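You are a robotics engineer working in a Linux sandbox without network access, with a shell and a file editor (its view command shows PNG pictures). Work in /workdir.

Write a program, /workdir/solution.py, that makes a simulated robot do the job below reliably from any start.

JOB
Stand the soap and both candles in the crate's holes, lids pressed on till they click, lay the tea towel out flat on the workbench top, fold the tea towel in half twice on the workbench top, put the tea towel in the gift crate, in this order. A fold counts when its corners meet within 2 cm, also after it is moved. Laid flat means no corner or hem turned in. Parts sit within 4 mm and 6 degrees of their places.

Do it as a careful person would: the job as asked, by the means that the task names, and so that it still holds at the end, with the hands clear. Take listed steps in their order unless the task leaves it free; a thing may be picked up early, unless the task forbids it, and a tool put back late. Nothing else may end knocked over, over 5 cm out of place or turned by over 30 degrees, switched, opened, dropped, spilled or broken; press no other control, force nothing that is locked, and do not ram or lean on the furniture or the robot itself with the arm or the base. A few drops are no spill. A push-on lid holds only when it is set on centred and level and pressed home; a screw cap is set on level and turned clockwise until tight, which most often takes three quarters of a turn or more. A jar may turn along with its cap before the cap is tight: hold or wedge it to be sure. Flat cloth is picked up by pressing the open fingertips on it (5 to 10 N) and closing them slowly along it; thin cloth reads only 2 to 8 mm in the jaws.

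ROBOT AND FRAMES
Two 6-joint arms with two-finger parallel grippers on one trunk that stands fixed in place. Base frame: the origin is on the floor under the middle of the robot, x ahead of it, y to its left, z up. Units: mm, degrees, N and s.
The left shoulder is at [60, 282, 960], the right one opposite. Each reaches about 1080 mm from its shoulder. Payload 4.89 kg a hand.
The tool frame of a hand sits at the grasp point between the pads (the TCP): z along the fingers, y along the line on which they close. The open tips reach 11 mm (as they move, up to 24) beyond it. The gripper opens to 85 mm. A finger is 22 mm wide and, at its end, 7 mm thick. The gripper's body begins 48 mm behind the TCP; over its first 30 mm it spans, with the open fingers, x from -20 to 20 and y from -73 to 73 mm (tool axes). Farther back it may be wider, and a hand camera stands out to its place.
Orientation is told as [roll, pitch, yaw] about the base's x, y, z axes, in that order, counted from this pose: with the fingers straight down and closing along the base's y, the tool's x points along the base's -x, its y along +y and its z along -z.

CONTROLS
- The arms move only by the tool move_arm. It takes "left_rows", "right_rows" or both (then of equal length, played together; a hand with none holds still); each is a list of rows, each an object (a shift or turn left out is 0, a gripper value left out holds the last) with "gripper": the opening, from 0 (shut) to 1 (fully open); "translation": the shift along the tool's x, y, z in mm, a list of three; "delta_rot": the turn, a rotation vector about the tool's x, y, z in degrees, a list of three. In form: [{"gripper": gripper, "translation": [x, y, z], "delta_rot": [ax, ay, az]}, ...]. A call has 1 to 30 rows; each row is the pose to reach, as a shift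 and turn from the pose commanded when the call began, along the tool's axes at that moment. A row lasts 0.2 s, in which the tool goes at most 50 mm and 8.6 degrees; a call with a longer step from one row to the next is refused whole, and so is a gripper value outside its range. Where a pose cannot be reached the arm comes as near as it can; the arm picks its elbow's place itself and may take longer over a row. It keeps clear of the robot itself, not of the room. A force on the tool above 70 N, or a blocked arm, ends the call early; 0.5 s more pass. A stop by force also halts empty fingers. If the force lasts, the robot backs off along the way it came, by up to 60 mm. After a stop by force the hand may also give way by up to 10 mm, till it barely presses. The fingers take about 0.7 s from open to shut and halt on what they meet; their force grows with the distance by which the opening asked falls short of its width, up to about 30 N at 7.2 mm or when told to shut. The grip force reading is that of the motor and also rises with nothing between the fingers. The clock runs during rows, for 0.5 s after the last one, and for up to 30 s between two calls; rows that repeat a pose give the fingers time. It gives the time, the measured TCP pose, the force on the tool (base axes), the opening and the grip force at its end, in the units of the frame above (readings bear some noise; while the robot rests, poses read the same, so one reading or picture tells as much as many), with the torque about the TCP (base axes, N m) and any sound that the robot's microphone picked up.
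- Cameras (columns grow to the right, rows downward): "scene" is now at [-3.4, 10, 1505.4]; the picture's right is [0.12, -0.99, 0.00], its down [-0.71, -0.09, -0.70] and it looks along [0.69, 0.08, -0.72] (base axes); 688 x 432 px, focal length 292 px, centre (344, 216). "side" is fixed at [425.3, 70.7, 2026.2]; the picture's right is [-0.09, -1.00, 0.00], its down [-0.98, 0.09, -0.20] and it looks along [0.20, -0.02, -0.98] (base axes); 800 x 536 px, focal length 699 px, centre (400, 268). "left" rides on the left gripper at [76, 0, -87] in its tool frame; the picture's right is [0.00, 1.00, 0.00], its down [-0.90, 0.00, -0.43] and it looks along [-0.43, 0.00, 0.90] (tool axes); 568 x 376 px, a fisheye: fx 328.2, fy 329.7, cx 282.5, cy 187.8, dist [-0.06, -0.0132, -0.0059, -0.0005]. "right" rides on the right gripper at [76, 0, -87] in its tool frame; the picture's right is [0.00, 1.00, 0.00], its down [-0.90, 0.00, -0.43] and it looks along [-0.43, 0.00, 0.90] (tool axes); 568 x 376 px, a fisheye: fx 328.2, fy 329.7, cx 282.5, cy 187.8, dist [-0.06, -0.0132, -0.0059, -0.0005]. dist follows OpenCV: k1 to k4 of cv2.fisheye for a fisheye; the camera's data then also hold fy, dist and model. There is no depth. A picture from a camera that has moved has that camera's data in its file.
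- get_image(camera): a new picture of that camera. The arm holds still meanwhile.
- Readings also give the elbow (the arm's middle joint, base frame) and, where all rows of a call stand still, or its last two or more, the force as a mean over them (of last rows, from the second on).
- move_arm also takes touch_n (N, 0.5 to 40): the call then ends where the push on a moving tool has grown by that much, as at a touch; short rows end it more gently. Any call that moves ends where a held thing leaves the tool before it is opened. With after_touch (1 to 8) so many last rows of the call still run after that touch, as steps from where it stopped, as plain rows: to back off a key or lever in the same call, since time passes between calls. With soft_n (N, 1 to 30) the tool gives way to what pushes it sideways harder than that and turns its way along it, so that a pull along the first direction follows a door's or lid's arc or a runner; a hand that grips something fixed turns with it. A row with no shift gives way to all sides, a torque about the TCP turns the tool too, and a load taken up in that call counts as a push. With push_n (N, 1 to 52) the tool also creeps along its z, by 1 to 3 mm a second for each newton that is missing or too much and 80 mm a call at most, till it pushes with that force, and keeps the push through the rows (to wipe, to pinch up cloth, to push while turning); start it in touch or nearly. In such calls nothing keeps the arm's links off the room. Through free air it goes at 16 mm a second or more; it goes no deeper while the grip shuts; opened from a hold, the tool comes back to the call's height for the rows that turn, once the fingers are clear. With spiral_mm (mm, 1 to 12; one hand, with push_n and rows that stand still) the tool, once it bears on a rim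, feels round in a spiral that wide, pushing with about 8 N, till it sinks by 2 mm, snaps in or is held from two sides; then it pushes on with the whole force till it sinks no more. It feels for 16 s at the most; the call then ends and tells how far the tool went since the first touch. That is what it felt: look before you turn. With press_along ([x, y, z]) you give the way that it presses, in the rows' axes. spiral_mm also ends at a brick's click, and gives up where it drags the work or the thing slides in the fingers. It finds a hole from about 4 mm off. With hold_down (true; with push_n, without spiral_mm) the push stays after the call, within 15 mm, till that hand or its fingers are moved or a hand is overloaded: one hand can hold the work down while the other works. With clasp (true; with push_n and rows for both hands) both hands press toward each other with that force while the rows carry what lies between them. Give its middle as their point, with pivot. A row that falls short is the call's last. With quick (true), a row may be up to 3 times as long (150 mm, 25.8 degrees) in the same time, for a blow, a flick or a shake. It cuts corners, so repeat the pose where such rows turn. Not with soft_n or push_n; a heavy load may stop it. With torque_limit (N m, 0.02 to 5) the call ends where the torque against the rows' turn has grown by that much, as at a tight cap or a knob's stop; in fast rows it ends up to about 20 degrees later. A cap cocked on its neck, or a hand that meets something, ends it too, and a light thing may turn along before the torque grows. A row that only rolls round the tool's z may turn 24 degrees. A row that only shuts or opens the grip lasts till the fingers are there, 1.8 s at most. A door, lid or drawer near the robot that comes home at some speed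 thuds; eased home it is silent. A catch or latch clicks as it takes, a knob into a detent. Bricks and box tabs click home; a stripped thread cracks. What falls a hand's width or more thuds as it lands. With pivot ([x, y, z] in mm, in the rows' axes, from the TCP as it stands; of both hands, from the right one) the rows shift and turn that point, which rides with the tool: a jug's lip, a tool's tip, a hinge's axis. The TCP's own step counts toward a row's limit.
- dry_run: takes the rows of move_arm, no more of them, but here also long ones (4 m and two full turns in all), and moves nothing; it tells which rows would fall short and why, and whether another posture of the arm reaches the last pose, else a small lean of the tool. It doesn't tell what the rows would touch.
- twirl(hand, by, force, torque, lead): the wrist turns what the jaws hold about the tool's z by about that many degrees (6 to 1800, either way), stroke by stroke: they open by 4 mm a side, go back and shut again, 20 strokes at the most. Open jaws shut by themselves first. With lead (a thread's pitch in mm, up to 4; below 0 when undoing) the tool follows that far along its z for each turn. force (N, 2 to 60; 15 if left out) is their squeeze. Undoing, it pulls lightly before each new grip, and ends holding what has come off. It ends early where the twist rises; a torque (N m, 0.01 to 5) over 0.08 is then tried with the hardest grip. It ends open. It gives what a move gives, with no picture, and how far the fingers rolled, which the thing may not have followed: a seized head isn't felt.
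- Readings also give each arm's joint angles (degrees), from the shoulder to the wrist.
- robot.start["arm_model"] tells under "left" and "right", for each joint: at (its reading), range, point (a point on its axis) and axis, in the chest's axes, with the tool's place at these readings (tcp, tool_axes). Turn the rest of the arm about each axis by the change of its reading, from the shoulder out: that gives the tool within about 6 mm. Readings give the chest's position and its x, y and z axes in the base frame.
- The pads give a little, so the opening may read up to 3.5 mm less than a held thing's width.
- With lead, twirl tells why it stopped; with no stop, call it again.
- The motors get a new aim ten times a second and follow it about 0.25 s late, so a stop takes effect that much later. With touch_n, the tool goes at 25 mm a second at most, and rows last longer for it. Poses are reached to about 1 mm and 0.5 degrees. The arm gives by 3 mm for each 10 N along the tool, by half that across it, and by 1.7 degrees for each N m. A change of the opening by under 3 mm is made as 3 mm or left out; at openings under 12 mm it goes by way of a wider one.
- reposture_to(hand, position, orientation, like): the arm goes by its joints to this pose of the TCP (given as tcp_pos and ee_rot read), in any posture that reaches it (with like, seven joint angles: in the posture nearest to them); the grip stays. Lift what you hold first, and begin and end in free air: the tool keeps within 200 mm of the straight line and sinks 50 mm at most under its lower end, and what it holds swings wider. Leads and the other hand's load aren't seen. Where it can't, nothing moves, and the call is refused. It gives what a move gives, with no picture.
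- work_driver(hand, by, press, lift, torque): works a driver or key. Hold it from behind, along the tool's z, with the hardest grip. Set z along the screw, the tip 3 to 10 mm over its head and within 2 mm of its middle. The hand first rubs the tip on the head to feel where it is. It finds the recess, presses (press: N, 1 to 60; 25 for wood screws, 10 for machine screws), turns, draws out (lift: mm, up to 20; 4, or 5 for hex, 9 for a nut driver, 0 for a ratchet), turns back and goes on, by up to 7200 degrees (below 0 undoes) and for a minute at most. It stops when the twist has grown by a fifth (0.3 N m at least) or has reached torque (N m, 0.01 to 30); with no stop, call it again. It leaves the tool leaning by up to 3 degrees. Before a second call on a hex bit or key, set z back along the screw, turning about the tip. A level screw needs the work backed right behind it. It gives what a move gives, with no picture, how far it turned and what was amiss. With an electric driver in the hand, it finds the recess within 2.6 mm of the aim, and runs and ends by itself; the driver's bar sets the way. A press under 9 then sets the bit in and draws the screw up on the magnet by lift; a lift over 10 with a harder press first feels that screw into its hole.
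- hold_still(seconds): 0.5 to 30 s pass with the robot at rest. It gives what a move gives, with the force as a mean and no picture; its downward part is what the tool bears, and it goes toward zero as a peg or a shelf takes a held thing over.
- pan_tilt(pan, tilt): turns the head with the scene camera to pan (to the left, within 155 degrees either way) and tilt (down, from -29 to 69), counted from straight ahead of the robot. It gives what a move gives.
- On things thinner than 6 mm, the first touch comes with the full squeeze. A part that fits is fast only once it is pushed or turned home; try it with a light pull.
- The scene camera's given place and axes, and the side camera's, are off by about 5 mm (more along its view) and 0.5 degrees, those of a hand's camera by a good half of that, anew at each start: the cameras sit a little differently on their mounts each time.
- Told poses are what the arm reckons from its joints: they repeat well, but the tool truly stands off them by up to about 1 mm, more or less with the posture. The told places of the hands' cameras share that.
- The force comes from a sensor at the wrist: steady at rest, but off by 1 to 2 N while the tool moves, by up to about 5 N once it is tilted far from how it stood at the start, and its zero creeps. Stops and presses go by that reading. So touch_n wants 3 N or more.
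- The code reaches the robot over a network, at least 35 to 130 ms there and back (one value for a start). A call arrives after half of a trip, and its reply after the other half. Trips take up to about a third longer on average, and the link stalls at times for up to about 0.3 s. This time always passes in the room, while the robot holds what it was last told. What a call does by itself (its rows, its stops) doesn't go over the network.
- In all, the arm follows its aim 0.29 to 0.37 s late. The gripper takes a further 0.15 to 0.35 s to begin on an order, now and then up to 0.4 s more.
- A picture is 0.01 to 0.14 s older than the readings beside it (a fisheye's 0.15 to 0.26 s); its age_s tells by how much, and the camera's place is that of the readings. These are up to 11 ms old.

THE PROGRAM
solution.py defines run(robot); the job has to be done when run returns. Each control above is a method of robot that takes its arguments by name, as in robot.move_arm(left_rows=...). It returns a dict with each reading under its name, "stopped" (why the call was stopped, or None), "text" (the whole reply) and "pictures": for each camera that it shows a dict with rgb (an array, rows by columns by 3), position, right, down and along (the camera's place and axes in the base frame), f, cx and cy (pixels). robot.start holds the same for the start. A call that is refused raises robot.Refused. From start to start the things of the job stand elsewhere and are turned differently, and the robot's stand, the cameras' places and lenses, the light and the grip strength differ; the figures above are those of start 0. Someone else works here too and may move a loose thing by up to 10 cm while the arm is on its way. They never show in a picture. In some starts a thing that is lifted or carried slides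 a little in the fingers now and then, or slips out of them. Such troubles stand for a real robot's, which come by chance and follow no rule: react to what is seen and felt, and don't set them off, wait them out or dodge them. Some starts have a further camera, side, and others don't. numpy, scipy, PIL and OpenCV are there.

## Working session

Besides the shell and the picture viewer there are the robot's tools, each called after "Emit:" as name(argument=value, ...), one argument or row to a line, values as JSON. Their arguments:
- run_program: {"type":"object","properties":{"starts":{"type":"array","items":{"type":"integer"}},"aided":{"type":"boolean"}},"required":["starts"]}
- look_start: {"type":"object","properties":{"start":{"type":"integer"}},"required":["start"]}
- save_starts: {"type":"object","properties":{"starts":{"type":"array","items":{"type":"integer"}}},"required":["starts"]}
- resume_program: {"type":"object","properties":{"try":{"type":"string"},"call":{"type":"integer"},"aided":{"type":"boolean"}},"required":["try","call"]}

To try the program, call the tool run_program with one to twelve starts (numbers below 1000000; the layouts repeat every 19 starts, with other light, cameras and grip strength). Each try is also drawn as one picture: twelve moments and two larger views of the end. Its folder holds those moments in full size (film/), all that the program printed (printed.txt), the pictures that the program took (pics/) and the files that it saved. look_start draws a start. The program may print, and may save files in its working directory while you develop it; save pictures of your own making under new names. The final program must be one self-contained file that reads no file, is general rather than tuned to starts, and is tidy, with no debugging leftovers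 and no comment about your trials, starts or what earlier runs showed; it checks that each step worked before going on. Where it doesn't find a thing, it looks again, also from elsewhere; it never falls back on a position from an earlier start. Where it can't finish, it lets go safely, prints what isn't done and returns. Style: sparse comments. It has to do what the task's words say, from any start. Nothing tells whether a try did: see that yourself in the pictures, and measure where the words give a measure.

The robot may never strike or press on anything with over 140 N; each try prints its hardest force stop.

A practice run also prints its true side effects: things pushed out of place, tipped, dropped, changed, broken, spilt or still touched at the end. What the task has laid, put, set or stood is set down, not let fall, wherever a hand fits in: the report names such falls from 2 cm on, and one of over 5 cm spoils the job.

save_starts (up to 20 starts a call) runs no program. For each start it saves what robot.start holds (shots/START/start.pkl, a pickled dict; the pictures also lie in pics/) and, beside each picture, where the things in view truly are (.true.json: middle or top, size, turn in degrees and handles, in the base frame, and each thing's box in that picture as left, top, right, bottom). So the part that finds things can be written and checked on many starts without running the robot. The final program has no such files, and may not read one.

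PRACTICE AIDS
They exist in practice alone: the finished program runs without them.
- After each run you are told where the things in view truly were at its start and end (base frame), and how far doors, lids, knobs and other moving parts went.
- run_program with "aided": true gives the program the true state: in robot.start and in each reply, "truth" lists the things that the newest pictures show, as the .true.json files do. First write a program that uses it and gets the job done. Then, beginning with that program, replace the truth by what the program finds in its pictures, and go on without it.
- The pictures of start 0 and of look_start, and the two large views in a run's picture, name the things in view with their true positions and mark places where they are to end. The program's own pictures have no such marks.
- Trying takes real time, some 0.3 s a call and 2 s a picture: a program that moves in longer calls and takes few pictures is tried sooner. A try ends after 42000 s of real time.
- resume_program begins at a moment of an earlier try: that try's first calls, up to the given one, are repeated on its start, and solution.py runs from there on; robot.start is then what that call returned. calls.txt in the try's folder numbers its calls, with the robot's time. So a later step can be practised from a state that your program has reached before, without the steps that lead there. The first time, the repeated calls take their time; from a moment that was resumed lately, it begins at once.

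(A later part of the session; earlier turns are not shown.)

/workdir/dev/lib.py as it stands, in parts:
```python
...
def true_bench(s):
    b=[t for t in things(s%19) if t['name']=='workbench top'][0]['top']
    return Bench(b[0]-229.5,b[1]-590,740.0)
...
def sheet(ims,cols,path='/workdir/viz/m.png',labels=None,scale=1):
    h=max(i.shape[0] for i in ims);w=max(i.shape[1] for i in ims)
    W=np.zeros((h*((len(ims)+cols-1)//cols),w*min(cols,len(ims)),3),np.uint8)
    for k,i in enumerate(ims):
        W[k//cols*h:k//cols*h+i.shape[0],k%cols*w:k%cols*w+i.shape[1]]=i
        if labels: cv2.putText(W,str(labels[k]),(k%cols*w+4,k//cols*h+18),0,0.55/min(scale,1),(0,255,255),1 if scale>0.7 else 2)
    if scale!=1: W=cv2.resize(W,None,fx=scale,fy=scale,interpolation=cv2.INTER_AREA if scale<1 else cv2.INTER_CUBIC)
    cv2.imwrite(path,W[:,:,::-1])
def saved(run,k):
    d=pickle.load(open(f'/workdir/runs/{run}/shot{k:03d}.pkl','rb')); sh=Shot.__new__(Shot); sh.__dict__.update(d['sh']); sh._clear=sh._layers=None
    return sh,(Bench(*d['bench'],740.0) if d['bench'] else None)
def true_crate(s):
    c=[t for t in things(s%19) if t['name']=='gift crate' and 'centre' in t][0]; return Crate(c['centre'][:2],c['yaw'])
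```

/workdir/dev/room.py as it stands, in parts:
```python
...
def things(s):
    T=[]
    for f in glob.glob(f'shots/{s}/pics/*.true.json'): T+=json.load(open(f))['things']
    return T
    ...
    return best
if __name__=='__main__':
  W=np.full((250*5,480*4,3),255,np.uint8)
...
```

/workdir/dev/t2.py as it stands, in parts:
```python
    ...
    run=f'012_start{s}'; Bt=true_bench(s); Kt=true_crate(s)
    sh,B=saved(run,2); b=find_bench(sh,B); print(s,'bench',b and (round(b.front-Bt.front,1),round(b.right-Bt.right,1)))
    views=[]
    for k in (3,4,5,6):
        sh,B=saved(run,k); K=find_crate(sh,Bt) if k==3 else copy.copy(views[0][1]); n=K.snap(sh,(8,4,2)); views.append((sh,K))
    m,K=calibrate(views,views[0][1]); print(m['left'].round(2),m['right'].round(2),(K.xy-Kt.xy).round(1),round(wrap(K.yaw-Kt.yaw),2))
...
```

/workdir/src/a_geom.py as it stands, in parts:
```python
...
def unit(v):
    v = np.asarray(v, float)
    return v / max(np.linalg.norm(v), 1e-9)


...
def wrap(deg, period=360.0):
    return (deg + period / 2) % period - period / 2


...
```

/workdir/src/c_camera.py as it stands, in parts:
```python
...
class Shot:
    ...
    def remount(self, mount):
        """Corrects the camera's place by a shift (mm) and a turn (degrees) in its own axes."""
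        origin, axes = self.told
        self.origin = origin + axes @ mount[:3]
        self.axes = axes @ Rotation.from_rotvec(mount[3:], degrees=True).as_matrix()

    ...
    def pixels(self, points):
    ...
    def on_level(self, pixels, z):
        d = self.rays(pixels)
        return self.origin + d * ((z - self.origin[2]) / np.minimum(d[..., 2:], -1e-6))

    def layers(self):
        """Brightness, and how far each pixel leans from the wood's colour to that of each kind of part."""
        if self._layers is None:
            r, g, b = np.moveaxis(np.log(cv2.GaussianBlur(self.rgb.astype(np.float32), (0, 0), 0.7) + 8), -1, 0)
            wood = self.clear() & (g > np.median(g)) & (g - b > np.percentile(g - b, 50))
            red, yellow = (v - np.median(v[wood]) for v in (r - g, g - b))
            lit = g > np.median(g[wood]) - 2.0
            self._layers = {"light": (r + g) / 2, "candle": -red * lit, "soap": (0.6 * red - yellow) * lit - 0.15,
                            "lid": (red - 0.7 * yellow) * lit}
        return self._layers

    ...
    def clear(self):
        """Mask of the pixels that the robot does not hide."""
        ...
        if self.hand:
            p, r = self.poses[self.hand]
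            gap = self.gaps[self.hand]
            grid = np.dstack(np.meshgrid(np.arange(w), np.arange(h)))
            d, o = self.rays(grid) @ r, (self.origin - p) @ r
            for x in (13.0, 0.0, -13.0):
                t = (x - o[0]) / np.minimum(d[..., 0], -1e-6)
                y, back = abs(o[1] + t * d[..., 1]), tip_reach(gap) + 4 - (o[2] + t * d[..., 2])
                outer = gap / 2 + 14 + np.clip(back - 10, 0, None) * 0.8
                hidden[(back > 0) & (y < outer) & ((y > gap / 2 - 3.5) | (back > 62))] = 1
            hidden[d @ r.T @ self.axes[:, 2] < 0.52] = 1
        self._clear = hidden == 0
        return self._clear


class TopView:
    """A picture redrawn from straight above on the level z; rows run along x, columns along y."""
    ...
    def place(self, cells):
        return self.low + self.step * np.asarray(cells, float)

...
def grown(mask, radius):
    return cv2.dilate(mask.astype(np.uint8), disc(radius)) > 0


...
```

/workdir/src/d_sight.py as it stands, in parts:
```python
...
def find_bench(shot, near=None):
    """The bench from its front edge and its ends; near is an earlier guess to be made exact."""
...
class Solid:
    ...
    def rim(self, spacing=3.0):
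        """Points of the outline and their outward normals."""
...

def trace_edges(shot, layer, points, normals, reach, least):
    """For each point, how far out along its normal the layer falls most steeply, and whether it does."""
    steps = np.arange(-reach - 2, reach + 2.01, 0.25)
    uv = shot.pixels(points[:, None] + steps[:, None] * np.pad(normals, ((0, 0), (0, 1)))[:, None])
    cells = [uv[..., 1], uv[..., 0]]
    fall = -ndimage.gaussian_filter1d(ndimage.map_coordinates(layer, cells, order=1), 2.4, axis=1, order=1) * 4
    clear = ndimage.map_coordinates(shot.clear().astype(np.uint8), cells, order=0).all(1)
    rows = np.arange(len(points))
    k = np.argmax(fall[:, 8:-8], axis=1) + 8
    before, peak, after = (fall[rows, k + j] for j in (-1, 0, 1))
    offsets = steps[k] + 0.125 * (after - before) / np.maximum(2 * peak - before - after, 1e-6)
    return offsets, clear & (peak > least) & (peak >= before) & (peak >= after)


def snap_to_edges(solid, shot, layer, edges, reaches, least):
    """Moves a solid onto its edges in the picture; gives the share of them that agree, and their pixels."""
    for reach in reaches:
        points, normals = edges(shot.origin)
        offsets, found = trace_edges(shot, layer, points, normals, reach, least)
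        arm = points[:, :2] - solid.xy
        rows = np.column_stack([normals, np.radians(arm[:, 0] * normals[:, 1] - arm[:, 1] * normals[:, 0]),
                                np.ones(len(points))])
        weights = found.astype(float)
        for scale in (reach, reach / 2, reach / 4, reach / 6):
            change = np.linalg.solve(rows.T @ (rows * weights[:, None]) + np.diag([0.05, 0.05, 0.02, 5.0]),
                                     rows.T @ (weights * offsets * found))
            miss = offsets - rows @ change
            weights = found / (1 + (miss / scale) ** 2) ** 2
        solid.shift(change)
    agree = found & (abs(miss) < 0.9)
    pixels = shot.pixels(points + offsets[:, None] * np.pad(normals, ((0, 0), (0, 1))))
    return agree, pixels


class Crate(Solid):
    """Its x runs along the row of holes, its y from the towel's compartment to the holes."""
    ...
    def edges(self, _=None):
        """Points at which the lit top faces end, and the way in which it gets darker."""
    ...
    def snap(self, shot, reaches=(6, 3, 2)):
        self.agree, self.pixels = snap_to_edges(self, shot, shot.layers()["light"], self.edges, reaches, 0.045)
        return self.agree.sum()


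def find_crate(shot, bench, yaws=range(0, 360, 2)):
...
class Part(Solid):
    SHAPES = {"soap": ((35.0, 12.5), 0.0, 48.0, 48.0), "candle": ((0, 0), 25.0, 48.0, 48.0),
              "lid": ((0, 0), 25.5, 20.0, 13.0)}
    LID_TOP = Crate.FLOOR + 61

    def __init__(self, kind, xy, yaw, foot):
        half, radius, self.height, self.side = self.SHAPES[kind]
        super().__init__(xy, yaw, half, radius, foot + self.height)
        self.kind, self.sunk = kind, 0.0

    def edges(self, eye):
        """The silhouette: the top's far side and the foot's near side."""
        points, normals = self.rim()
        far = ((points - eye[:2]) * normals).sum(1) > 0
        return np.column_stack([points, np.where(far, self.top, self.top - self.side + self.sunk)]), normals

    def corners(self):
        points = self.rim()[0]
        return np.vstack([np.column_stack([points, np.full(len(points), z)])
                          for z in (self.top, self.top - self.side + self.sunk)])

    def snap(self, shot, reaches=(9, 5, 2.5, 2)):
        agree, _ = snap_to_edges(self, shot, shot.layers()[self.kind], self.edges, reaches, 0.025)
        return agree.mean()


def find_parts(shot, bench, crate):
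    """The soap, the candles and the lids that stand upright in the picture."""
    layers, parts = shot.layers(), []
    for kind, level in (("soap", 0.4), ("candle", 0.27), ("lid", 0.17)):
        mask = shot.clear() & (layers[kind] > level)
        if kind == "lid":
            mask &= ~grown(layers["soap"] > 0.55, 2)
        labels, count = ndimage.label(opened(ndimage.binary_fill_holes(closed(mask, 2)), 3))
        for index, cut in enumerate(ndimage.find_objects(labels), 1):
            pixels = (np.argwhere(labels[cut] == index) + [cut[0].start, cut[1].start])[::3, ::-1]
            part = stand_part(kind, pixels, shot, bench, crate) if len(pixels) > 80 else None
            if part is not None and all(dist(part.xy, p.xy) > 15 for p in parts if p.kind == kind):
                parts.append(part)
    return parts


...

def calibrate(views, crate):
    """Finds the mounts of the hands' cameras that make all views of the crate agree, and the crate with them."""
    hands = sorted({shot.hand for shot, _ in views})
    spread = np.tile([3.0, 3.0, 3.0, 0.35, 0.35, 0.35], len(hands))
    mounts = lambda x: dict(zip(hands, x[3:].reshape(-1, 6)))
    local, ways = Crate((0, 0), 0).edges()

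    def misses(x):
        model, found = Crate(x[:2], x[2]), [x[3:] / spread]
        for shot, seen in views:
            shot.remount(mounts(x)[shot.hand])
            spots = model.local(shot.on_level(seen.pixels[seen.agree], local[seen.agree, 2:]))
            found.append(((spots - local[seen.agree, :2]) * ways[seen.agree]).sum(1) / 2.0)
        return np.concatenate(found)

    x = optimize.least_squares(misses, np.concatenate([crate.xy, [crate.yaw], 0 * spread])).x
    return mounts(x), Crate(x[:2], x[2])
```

View /workdir/viz/m.png

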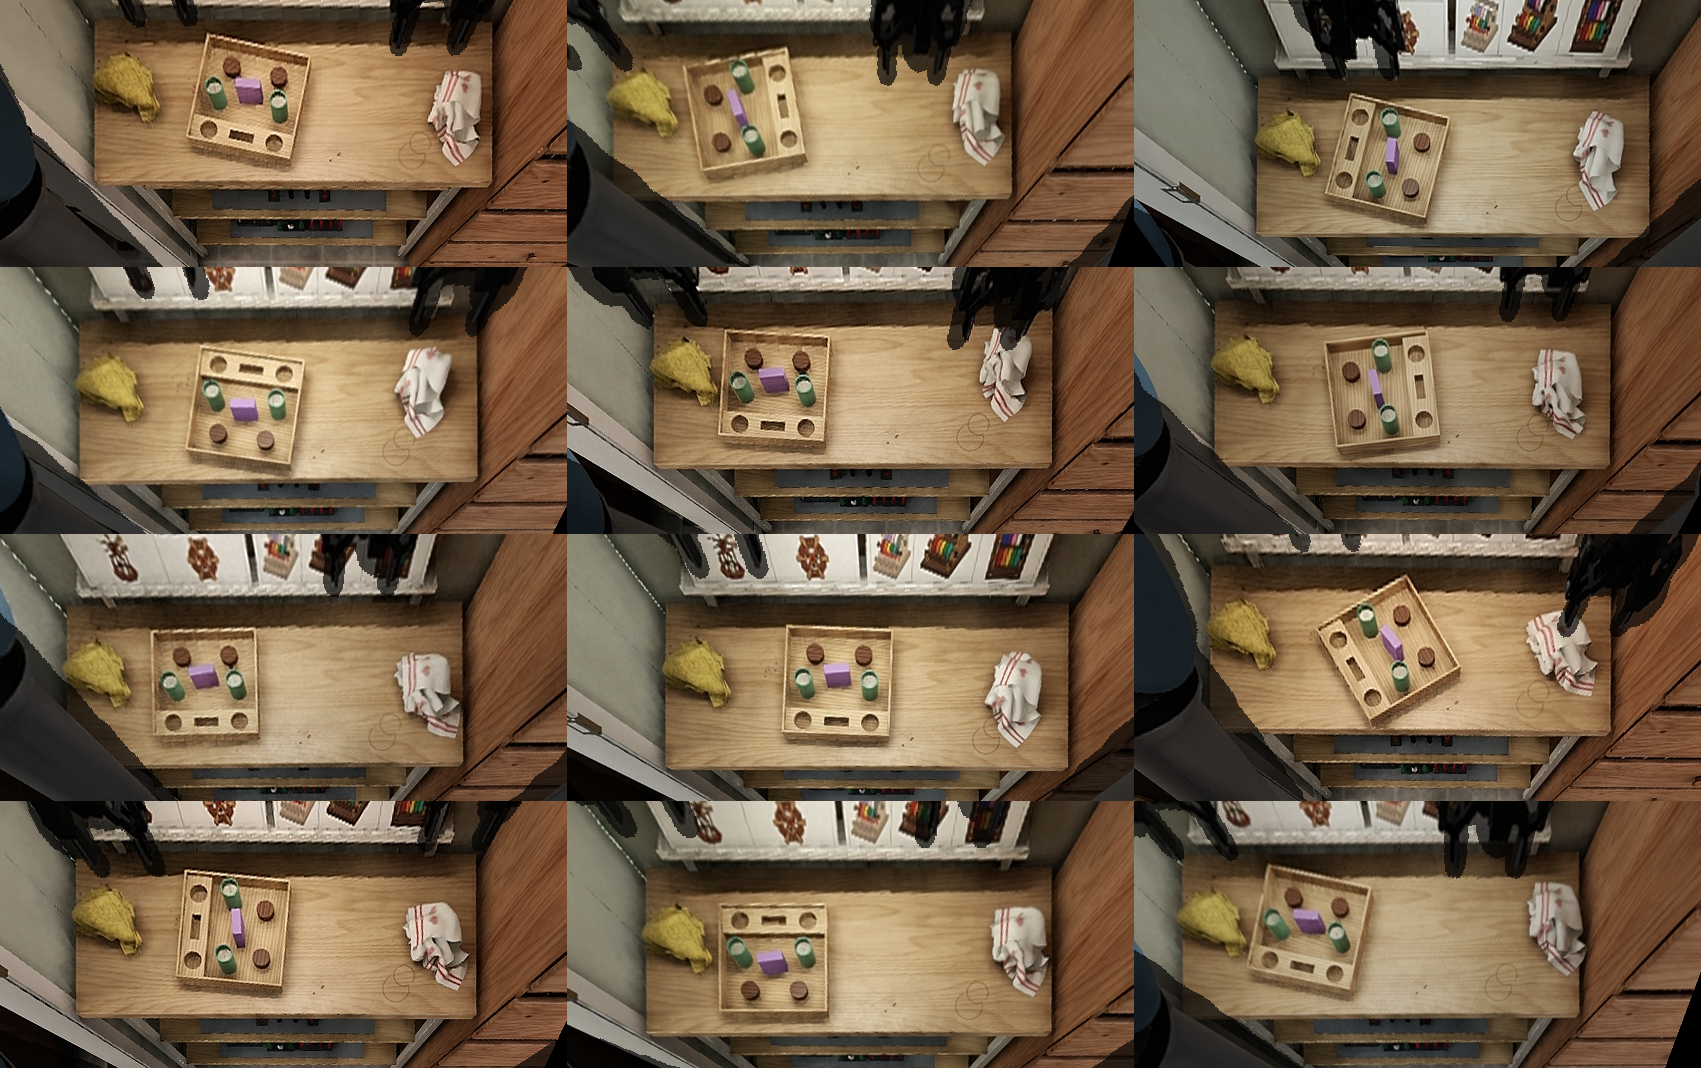

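```bash
cd /workdir && python3 - <<'EOF'
p='/workdir/dev/t2.py'; s=open(p).read()
s=s.replace("    sh,B=saved(run,2); b=","    o=int(s in (20,32))\n    sh,B=saved(run,2); b=").replace("saved(run,k); K","saved(run,k-o); K")
open(p,'w').write(s)
EOF
rm -f viz/m.png; python3 dev/t2.py
```

```text
20 bench None
[-18.89 -12.21   6.28  -2.26   3.23  -3.93] [ 76.6  -45.43 -75.17  -7.44  -9.23  -9.57] [-2.8  0.9] 5.53
    [ 2.5 -1.8] -1.2 161 ('l', -70.7, -82.2) ('s', -1.0, -14.6, 7.1)
    [4.2 0.6] -0.79 113 ('c', 85.7, 13.0) ('l', 64.7, -87.1) ('s', -6.4, -13.3, 6.9)
    [5.4 0. ] -1.87 131 ('c', -97.9, 17.1) ('c', 90.2, 14.6) ('l', 66.0, -80.8) ('s', -3.3, -11.0, 7.4)
    [-6.3 -1. ] 1.58 19
21 bench (np.float64(-10.5), np.float64(-12.0))
[-2.19  2.86  2.38 -0.05  0.03  0.14] [-0.34  3.    2.64 -0.23 -0.   -0.09] [ 1.  -0.3] 0.28
    [-0.2  0. ] 0.12 316 ('c', -93.5, 11.5) ('s', -1.0, -16.9, 8.0)
    [-0. -0.] -0.14 261 ('c', -93.5, 13.4) ('l', -70.7, -85.3) ('s', -0.0, -14.5, 7.7)
    [0.3 0. ] -0.05 294 ('c', -93.0, 11.9) ('c', 95.6, 11.4) ('l', -69.8, -86.1)
    [ 0.  -0.1] -0.05 332 ('c', -92.8, 13.6) ('l', -70.0, -85.3) ('l', 70.0, -85.4) ('s', 0.5, -14.3, 7.7)
23 bench (np.float64(-4.0), np.float64(-4.0))
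[-6.79  1.99  0.6   0.17  0.98  0.24] [  7.56   2.1  -18.06  -0.4   -1.77  -1.43] [ 1.2 -2.7] -1.12
    [-0.9  2.4] 1.12 228 ('c', -92.0, 11.6) ('c', 94.1, 16.2) ('l', 74.2, -83.6)
    [1.2 1.4] 1.07 345 ('c', -90.7, 7.8) ('c', 95.0, 12.2) ('s', 2.7, -17.2, 9.7)
    [-0.5  1.2] 1.44 300 ('c', 93.9, 12.2) ('l', -66.2, -84.1) ('l', 72.4, -83.4) ('s', 0.3, -16.2, 9.3)
    [-0.3  1. ] 1.53 184 ('c', 105.8, 7.9) ('l', -61.9, -101.0) ('s', 12.0, -22.9, 9.8)
32 bench None
[15.74 -2.99 -5.48 -0.86 -2.84 -0.31] [-6.96 11.96 -2.75  1.59  1.04  0.67] [ 2.8 -4.3] 1.22
    [-0.8  1.9] -1.53 212 ('l', -74.4, -90.9) ('l', 72.6, -95.7) ('s', -19.0, -21.3, 6.7)
    [0.7 2.1] -1.57 137 ('c', -103.2, 10.0) ('l', -79.7, -89.4) ('l', 63.7, -92.5) ('s', -18.4, -22.4, 6.6)
    [4.7 0.5] 0.2 80 ('c', -98.8, 15.0) ('l', -78.1, -85.8) ('l', 67.3, -90.1) ('s', -3.1, -14.7, 7.1)
    [-1.   0.9] -0.8 243 ('c', -98.9, 15.5) ('l', -78.2, -85.6) ('l', 62.8, -88.1) ('s', 2.3, -13.3, 7.4)
36 bench (np.float64(-9.5), np.float64(-12.5))
[-4.07 -2.46 -2.78 -0.53  0.76  0.69] [ 1.53  1.94  2.79 -0.39 -0.18 -0.44] [2.4 1.3] 0.49
    [-1.6  1.7] -0.71 236 ('c', -95.2, 11.2) ('l', -74.0, -89.6) ('l', 70.0, -91.3)
    [ 1.9 -0.2] -0.86 197 ('c', -96.5, 13.8) ('l', -74.2, -87.0) ('l', 70.1, -87.9)
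    [0.1 1.5] -1.38 124 ('c', 97.0, 9.5) ('l', -71.8, -88.3) ('s', -10.5, -18.8, 7.1)
    [0.9 1. ] -0.04 225 ('c', -94.7, 14.5) ('c', 92.3, 14.9) ('l', -70.9, -84.6)
```

View /workdir/viz/m.png

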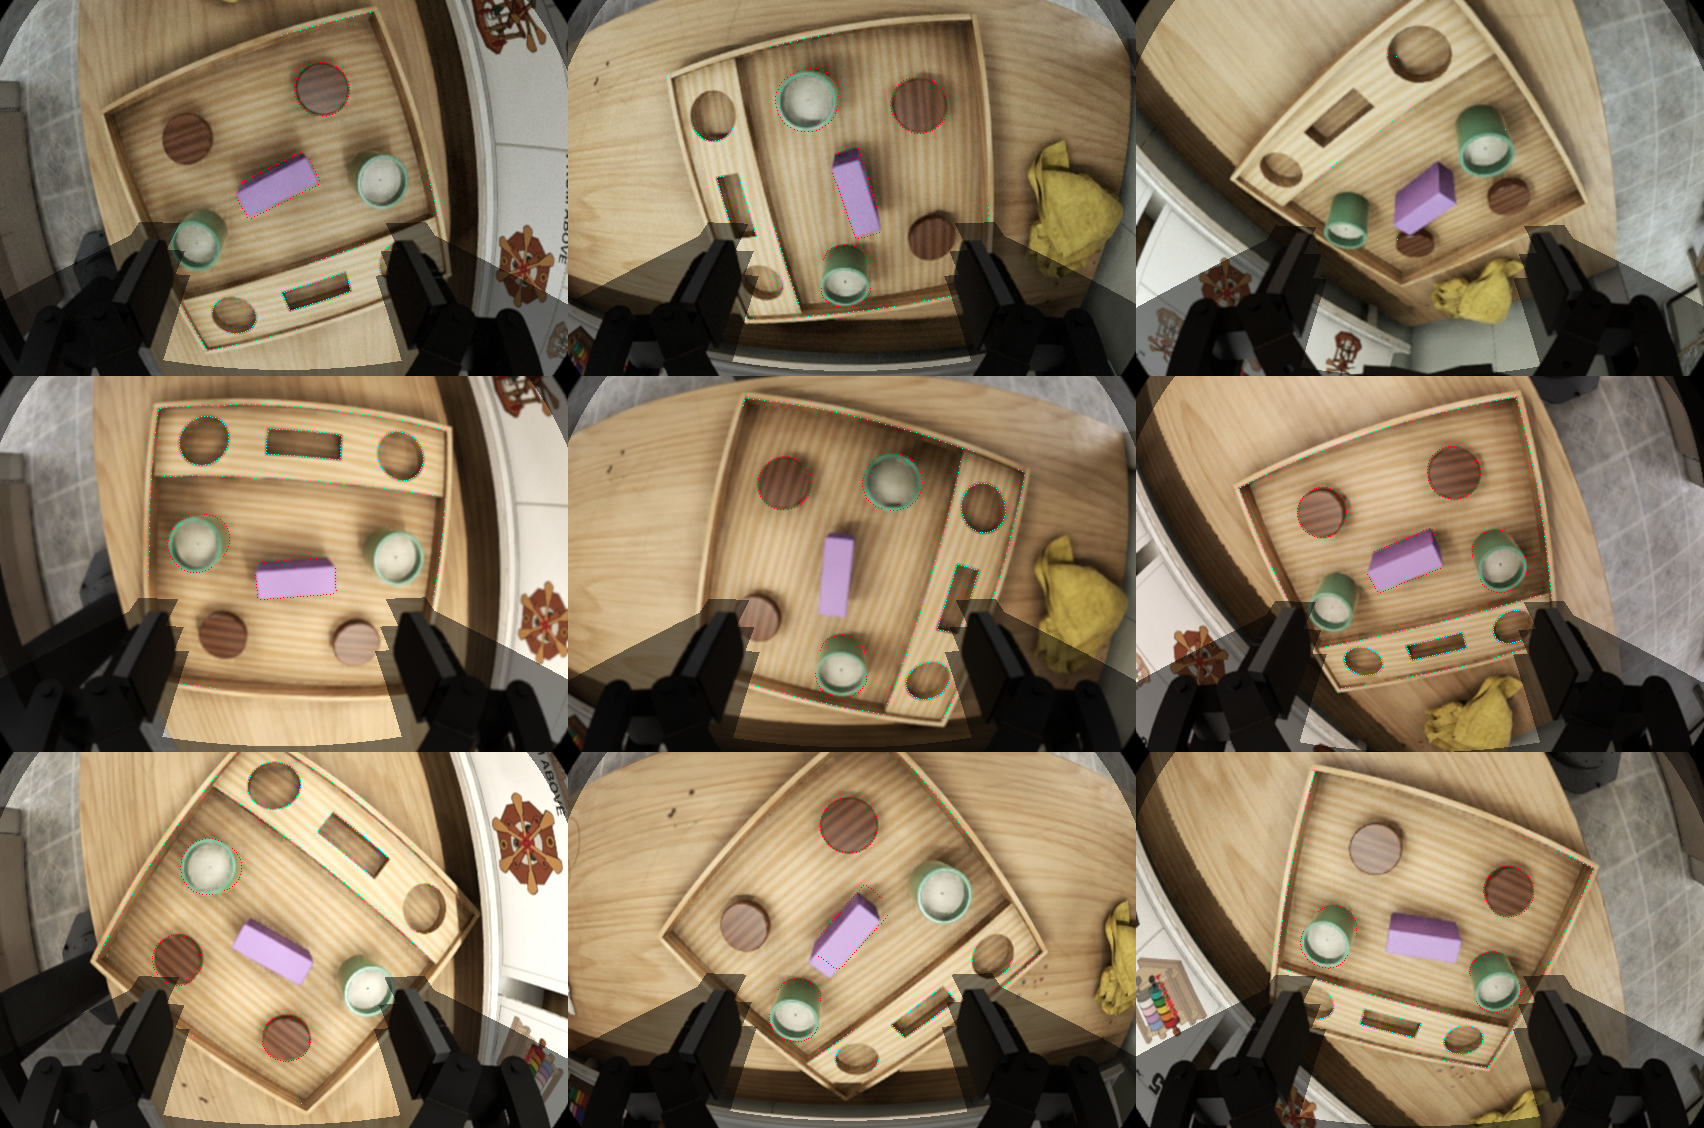

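```bash
cd /workdir && cat > dev/t3.py <<'EOF'
from lib import *
W=np.full((900,900,3),255,np.uint8)
f=lambda r,y:(int(450+r*500),int(300-y*500))
for t in np.arange(-1,1,.1):
    cv2.line(W,f(t,-2),f(t,2),(225,225,225)); cv2.line(W,f(-2,t),f(2,t),(225,225,225))
cv2.line(W,f(0,-2),f(0,2),(0,0,0)); cv2.line(W,f(-2,0),f(2,0),(0,0,0))
rng=np.random.default_rng(0)
for s in (20,21,23,32,36):
    o=int(s in (20,32)); K=true_crate(s)
    for k in (3,4,5,6):
        sh,B=saved(f'012_start{s}',k-o)
        r,g,b=np.moveaxis(np.log(cv2.GaussianBlur(sh.rgb.astype(np.float32),(0,0),0.7)+8),-1,0)
        wood=sh.clear()&(g>np.median(g))&(g-b>np.percentile(g-b,50)); r0,y0=np.median((r-g)[wood]),np.median((g-b)[wood])
        if k in(3,6): print(s,k,round(r0,2),round(y0,2))
        hull=np.zeros(g.shape,np.uint8); cv2.fillConvexPoly(hull,cv2.convexHull(sh.pixels(np.column_stack([K.rim()[0],K.rim()[0][:,0]*0+772])).astype(np.int32)),1)
        allp=np.zeros_like(hull)
        def plot(m,col,n=60):
            idx=np.argwhere(m&sh.clear())
            for i,j in idx[rng.integers(0,len(idx),n)] if len(idx) else []: cv2.circle(W,f((r-g)[i,j]-r0,(g-b)[i,j]-y0),1,col,-1)
        seen=set()
        for t in things(s%19):
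            kind={'purple soap bar':'soap','green potted candle':'candle','wooden candle lid':'lid'}.get(t['name'])
            if not kind or tuple(t['centre']) in seen: continue
            seen.add(tuple(t['centre']))
            P=Part(kind,t['centre'][:2],t['yaw'],746); m=np.zeros_like(hull); cv2.fillConvexPoly(m,cv2.convexHull(sh.pixels(P.corners()).astype(np.int32)),1); allp|=m
            if k<6: plot(~grown(m==0,5),{'soap':(160,0,200),'candle':(0,160,0),'lid':(200,0,0)}[kind])
        plot((hull>0)&~grown(allp,9),(200,160,60),250)
sheet([W],1)
EOF
rm -f viz/m.png; python3 dev/t3.py
```

```text
20 3 0.14 0.28
20 6 0.1 0.24
21 3 0.17 0.3
21 6 0.17 0.28
23 3 0.18 0.3
23 6 0.17 0.27
32 3 0.17 0.3
32 6 0.14 0.26
36 3 0.15 0.28
36 6 0.14 0.28
```

View /workdir/viz/m.png

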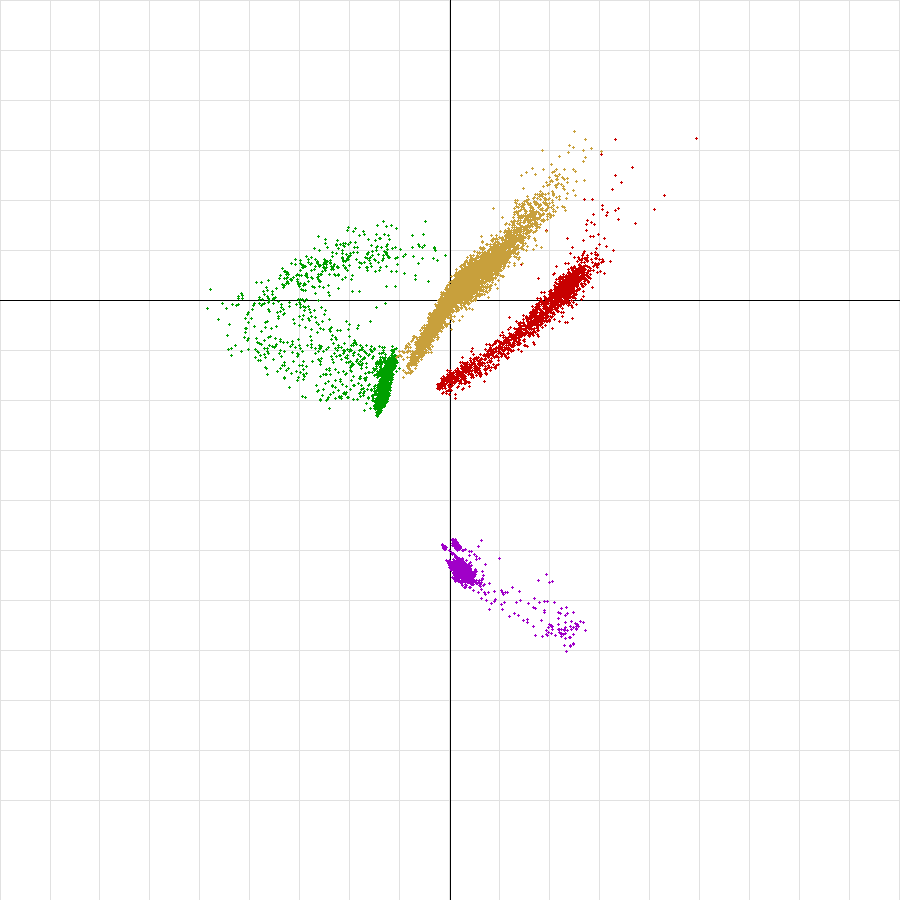

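```bash
cd /workdir && python3 - <<'EOF'
p='/workdir/src/c_camera.py'; s=open(p).read()
a=s.index("            lit = g > np.median(g[wood]) - 2.0"); b=s.index("        return self._layers")
s=s[:a]+'''            off_wood = red - yellow * np.where(yellow > 0, 0.85, 0.55)
            lit = g > np.median(g[wood]) - 2.0
            self._layers = {"light": (r + g) / 2,
                            "candle": np.clip(-off_wood / 0.17, 0, 1) * (lit & (yellow < 0.3)),
                            "soap": np.clip(-yellow / 0.5, 0, 1) * lit,
                            "lid": np.clip(off_wood / 0.12, 0, 1) * (lit & ~grown(yellow < -0.33, 3))}
'''+s[b:]
s=s.replace("outer = gap / 2 + 14 + np.clip(back - 10, 0, None) * 0.8","outer = gap / 2 + 12 + np.clip(back - 28, 0, 22) * 0.9")
open(p,'w').write(s)
p='/workdir/src/d_sight.py'; s=open(p).read()
a=s.index("def calibrate(")
s=s[:a]+'''def calibrate(shots, crate):
    """Finds the mounts of the hands' cameras that make all views of the crate agree, and the crate with them."""
    hands = sorted({shot.hand for shot in shots})
    spread = np.tile([3.0, 3.0, 3.0, 0.35, 0.35, 0.35], len(hands))
    local, ways = Crate((0, 0), 0).edges()

    def apply(x):
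        for shot in shots:
            shot.remount(x[3:].reshape(-1, 6)[hands.index(shot.hand)])
        return Crate(x[:2], x[2])

    def misses(x, traced):
        model = apply(x)
        return np.concatenate([((model.local(shot.on_level(pixels, local[found, 2:])) - local[found, :2])
                                * ways[found]).sum(1) for shot, (found, pixels) in zip(shots, traced)])

    x = np.concatenate([crate.xy, [crate.yaw], 0 * spread])
    for reach in (9, 7, 5, 3, 2, 1.5):
        points, normals = apply(x).edges()
        traced = []
        for shot in shots:
            offsets, found = trace_edges(shot, shot.layers()["light"], points, normals, reach, 0.045)
            traced.append((found, shot.pixels(moved(points, normals, offsets))[found]))
        weights = 1.0
        for scale in (reach / 2, reach / 3, reach / 4):
            x = optimize.least_squares(
                lambda x: np.concatenate([weights * misses(x, traced) / scale / 3, x[3:] / spread]), x, max_nfev=4).x
            weights = 1 / (1 + (misses(x, traced) / scale) ** 2)
    if (abs(misses(x, traced)) < 0.7).sum() < 130 * len(shots) or abs(x[3:] / spread).max() > 4.5:
        return None
    return dict(zip(hands, x[3:].reshape(-1, 6))), apply(x)


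'''
s=s.replace('''def trace_edges''','''def moved(points, normals, offsets):
    return points + offsets[..., None] * np.pad(normals, [(0, 0)] * (normals.ndim - 1) + [(0, 1)])


def trace_edges''')
s=s.replace("uv = shot.pixels(points[:, None] + steps[:, None] * np.pad(normals, ((0, 0), (0, 1)))[:, None])","uv = shot.pixels(moved(points[:, None], normals[:, None], steps))")
s=s.replace('''    agree = found & (abs(miss) < 0.9)
    pixels = shot.pixels(points + offsets[:, None] * np.pad(normals, ((0, 0), (0, 1))))
    return agree, pixels
''','''    return found & (abs(miss) < 1.0)
''').replace("gives the share of them that agree, and their pixels.","tells which of them agree.")
s=s.replace('''        self.agree, self.pixels = snap_to_edges(self, shot, shot.layers()["light"], self.edges, reaches, 0.045)
        return self.agree.sum()''','''        return snap_to_edges(self, shot, shot.layers()["light"], reaches, 0.045).sum()''')
s=s.replace('''        agree, _ = snap_to_edges(self, shot, shot.layers()[self.kind], self.edges, reaches, 0.025)
        return agree.mean()''','''        return snap_to_edges(self, shot, shot.layers()[self.kind], reaches, 0.08).mean()''')
s=s.replace("def snap_to_edges(solid, shot, layer, edges, reaches, least)","def snap_to_edges(solid, shot, layer, reaches, least)").replace("points, normals = edges(shot.origin)","points, normals = solid.edges(shot.origin)")
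s=s.replace('''for kind, level in (("soap", 0.4), ("candle", 0.27), ("lid", 0.17)):
        mask = shot.clear() & (layers[kind] > level)
        if kind == "lid":
            mask &= ~grown(layers["soap"] > 0.55, 2)
''','''for kind, level in (("soap", 0.8), ("candle", 0.5), ("lid", 0.5)):
        mask = shot.clear() & (layers[kind] > level)
''').replace("reaches=(9, 5, 2.5, 2)","reaches=(12, 7, 3, 2)")
open(p,'w').write(s)
EOF
cat > dev/t2.py <<'EOF'
from lib import *
import time
ims=[]
def draw_parts(sh,K,parts):
    im=sh.rgb.copy(); im[~sh.clear()]//=2
    for p in sh.pixels(K.edges()[0]): cv2.circle(im,tuple(np.round(p).astype(int)),0,(0,255,255))
    for P in parts:
        for p in sh.pixels(P.edges(sh.origin)[0]): cv2.circle(im,tuple(np.round(p).astype(int)),0,(255,0,0))
    return im
if __name__=='__main__':
  R={}
  for s in (20,21,23,32,36):
    run=f'012_start{s}'; Bt=true_bench(s); Kt=true_crate(s)
    o=int(s in (20,32))
    shots=[saved(run,k-o)[0] for k in (3,4,5,6)]
    t=time.time(); m,K=calibrate(shots,find_crate(shots[2],Bt)); print(s,m['left'].round(2),m['right'].round(2),(K.xy-Kt.xy).round(1),round(wrap(K.yaw-Kt.yaw),2),round(time.time()-t,1))
    if not o: sh,B=saved(run,2); sh.remount(m['right']); b=find_bench(sh,B); print(s,'bench',b and (round(b.front-Bt.front,1),round(b.right-Bt.right,1)))
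    for sh in shots:
        k=copy.copy(K); n=k.snap(sh); parts=find_parts(sh,Bt,K)
        P,N=K.edges(); off,fd=trace_edges(sh,sh.layers()['light'],P,N,2,0.045); L=K.local(P).round()
        for name,sel in dict(slotu=(abs(L[:,0])==36)&(abs(L[:,1]-110)<13),slotv=(abs(L[:,0])<35)&(abs(abs(L[:,1]-110)-13)<.6),hole=(abs(L[:,0])>70)&(P[:,2]==766)&(L[:,1]>80),rimu=(abs(L[:,0])==147),rimv=(abs(L[:,1])==146),ins=(L[:,1]==75)&(P[:,2]==766)).items(): R.setdefault(name,[]).extend(off[sel&fd])
        print('   ',(k.xy-K.xy).round(1),round(k.yaw-K.yaw,2),n,*[(p.kind[0],*K.local(p.xy).round(1).tolist())+((float(round(wrap(p.yaw-K.yaw,180),1)),) if p.kind=='soap' else ()) for p in sorted(parts,key=lambda p:(p.kind,K.local(p.xy)[0]))])
        ims.append(draw_parts(sh,k,parts))
  print({k:(np.median(v).round(2),np.std(v).round(2)) for k,v in R.items()})
  sheet([ims[i] for i in (0,2,3,4,6,7,16,18,19)],3)
EOF
rm -f viz/m.png; python3 dev/t2.py
```

```text
20 [ 0.93  0.38  0.98  0.05  0.09 -0.08] [-1.55  2.58 -1.28 -0.18 -0.07  0.02] [ 0.  -0.2] 0.49 1.8
    [ 0.1 -0.2] -0.02 317 ('c', -92.9, 13.2) ('c', 93.8, 12.5) ('l', -69.9, -84.9) ('l', 70.5, -85.4) ('s', 0.0, -14.7, 7.8)
    [ 0.1 -0.1] -0.01 339 ('c', -93.3, 11.3) ('c', 93.1, 11.0) ('l', -70.3, -85.9) ('l', 70.2, -86.7) ('s', -0.1, -15.9, 8.0)
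    [ 0.1 -0. ] -0.12 315 ('c', -94.5, 12.3) ('c', 92.0, 12.3) ('l', -70.0, -85.1) ('l', 69.7, -85.6) ('s', -0.9, -15.1, 8.0)
    [1.9 0.4] -0.18 217 ('c', -96.0, 9.1) ('c', 88.8, 9.6) ('s', -3.9, -17.5, 10.4)
21 [-0.46  2.65  3.33 -0.04 -0.23  0.13] [-0.87  3.55  2.55 -0.09  0.1  -0.09] [ 0.9 -0.7] 0.21 1.7
21 bench (np.float64(-6.0), np.float64(-9.0))
    [-0.1  0.3] 0.07 341 ('c', -94.0, 11.1) ('c', 93.1, 11.1) ('l', -70.3, -84.7) ('l', 70.1, -86.8) ('s', -0.6, -16.1, 8.0)
    [0.1 0. ] -0.08 322 ('c', -93.5, 12.9) ('c', 93.4, 12.6) ('l', -70.5, -85.0) ('l', 70.1, -85.4) ('s', -0.2, -14.7, 7.8)
    [0.1 0.2] 0.01 341 ('c', -93.1, 12.3) ('c', 94.8, 11.9) ('l', -70.0, -85.5) ('s', 0.2, -15.2, 7.7)
    [-0.2 -0. ] 0.02 336 ('c', -92.6, 13.4) ('c', 93.9, 13.2) ('l', -70.3, -85.3) ('l', 70.0, -85.2) ('s', 0.3, -14.3, 7.9)
23 [ 0.48  1.79  1.3   0.09 -0.06 -0.03] [-1.86 -1.29 -4.62 -0.18 -0.05  0.1 ] [ 1.4 -1.2] -0.09 1.7
23 bench (np.float64(-5.5), np.float64(-10.0))
    [0.1 0.3] 0.22 329 ('c', -93.2, 11.7) ('c', 92.2, 12.7) ('l', 70.7, -85.2) ('s', -0.0, -14.8, 8.4)
    [0.2 0.2] 0.26 358 ('c', -92.1, 11.6) ('c', 93.8, 12.6) ('l', -69.0, -86.1) ('s', 0.8, -15.3, 8.6)
    [-0.3  0.5] 0.28 343 ('c', -92.2, 10.3) ('c', 93.3, 11.0) ('l', -68.6, -84.6) ('l', 70.4, -84.5) ('s', 0.4, -16.0, 8.7)
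    [0.2 0.1] 0.32 332 ('c', -90.6, 9.6) ('c', 95.2, 10.1) ('l', -69.5, -85.5) ('l', 70.1, -85.8) ('s', 2.1, -16.6, 8.0)
32 [ 0.17 -0.52  3.71  0.05 -0.18 -0.08] [-0.18 -0.09  1.17 -0.04  0.16  0.11] [-0.1 -1.5] -0.16 1.7
    [ 0.1 -0.1] 0.02 312 ('c', -92.2, 11.7) ('c', 93.8, 11.5) ('l', -69.9, -85.7) ('l', 70.5, -86.5) ('s', 0.5, -15.8, 8.1)
    [0.1 0.4] -0.02 331 ('c', -94.1, 11.5) ('c', 92.0, 11.7) ('l', -70.9, -86.4) ('l', 69.5, -85.7) ('s', -0.6, -15.6, 8.0)
    [-0.2  0.3] 0.03 319 ('c', -93.6, 13.0) ('c', 93.0, 13.0) ('l', -70.5, -85.4) ('l', 69.9, -85.0) ('s', -0.3, -14.7, 8.2)
    [-0.2 -0. ] -0.12 344 ('c', -95.0, 13.7) ('c', 91.0, 13.2) ('l', -70.1, -85.6) ('l', 69.0, -85.1) ('s', -2.0, -14.4, 7.9)
36 [0.57 2.32 2.6  0.29 0.12 0.25] [ 0.05  1.83  3.21 -0.13  0.16 -0.1 ] [1.1 0.6] 0.13 1.7
36 bench (np.float64(-6.5), np.float64(-8.0))
    [ 0.2 -0.1] -0.01 354 ('c', -93.0, 11.0) ('c', 93.8, 11.5) ('l', -70.2, -87.3) ('l', 70.6, -87.0) ('s', 0.1, -16.3, 8.0)
    [-0.1  0.4] -0.08 338 ('c', -94.1, 12.4) ('c', 92.1, 12.5) ('l', -72.0, -86.0) ('l', 69.5, -85.5) ('s', -1.0, -14.8, 7.8)
    [-0.3  0. ] -0.1 343 ('c', -92.7, 12.6) ('c', 94.2, 12.2) ('l', -70.1, -85.5) ('l', 69.9, -85.7) ('s', 0.8, -14.9, 7.9)
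    [0.1 0.1] 0.02 317 ('c', -93.4, 13.5) ('c', 92.5, 13.7) ('l', -70.2, -85.1) ('l', 69.9, -84.9) ('s', -0.6, -14.2, 8.0)
{'slotu': (np.float64(0.56), np.float64(0.48)), 'slotv': (np.float64(0.27), np.float64(0.38)), 'hole': (np.float64(0.46), np.float64(0.61)), 'rimu': (np.float64(0.06), np.float64(0.48)), 'rimv': (np.float64(-0.02), np.float64(0.52)), 'ins': (np.float64(0.01), np.float64(0.42))}
```

```bash
cd /workdir && cat > dev/t4.py <<'EOF'
from lib import *
D=[]
for s in (20,21,23,32,36):
    run=f'012_start{s}'; Bt=true_bench(s); o=int(s in (20,32))
    shots=[saved(run,k-o)[0] for k in (3,4,5,6)]
    m,K=calibrate(shots,find_crate(shots[2],Bt)); D.append((shots,K))
truth={'soap':[(0,-15)],'candle':[(-92,12),(92,12)],'lid':[(-70,-85),(70,-85)]}
for kind,sides in dict(soap=(48,46,44,42,40),candle=(48,45,42,39,36),lid=(15,13,11,9,7)).items():
    for side in sides:
        E=[];A=[];S=[]
        for shots,K in D:
            for loc in truth[kind]:
                e=[]
                for sh in shots[:3]:
                    P=Part(kind,K.place(loc),K.yaw+8,746); P.side=side; sc=P.snap(sh,(4,3,2)); 
                    if sc>0.4: e.append(P.xy-K.place(loc)); A.append((P.xy-K.place(loc))@unit(P.xy-sh.origin[:2])); S.append(sc)
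                if len(e)>1: E+=list(np.array(e)-np.mean(e,0))
        print(kind,side,len(S),np.std(E).round(2),np.mean(A).round(2),np.mean(S).round(2),np.min(S).round(2))
EOF
python3 dev/t4.py
```

```text
soap 48 15 0.52 0.67 0.99 0.94
soap 46 15 0.43 0.53 1.0 0.98
soap 44 15 0.35 0.39 1.0 0.98
soap 42 15 0.29 0.24 1.0 0.98
soap 40 15 0.26 0.11 1.0 0.97
candle 48 30 0.69 1.38 0.84 0.6
candle 45 30 0.5 0.98 0.83 0.56
candle 42 30 0.39 0.66 0.8 0.58
candle 39 30 0.45 0.52 0.73 0.42
candle 36 27 0.57 0.75 0.74 0.42
lid 15 29 0.82 1.03 0.75 0.42
lid 13 29 0.56 0.72 0.8 0.47
lid 11 29 0.41 0.52 0.86 0.49
lid 9 29 0.3 0.29 0.89 0.51
lid 7 30 0.24 0.02 0.88 0.42
```

```bash
cd /workdir && sed -i 's/"soap": ((35.0, 12.5), 0.0, 48.0, 48.0), "candle": ((0, 0), 25.0, 48.0, 48.0)/"soap": ((35.0, 12.5), 0.0, 48.0, 42.0), "candle": ((0, 0), 25.0, 48.0, 42.0)/; s/25.5, 20.0, 13.0/25.5, 20.0, 8.0/' src/d_sight.py && cat > dev/t5.py <<'EOF'
from lib import *
ims=[]
for s in (21,23,36):
    run=f'012_start{s}'; Bt=true_bench(s)
    shots=[saved(run,k)[0] for k in (3,4,5,6)]
    m,K=calibrate(shots,find_crate(shots[2],Bt))
    sh,B=saved(run,2); sh.remount(m['right'])
    v=TopView(sh,(Bt.front-50,Bt.right-60),(Bt.front+330,Bt.right+220),740,0.5); im=v.rgb.clip(0,255).astype(np.uint8)
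    im[100,::6]=(0,255,255); im[::6,120]=(0,255,255); ims.append(im[::-1,::-1])
sheet(ims,3)
EOF
rm -f viz/m.png; python3 dev/t5.py
```

```text
(no output)
```

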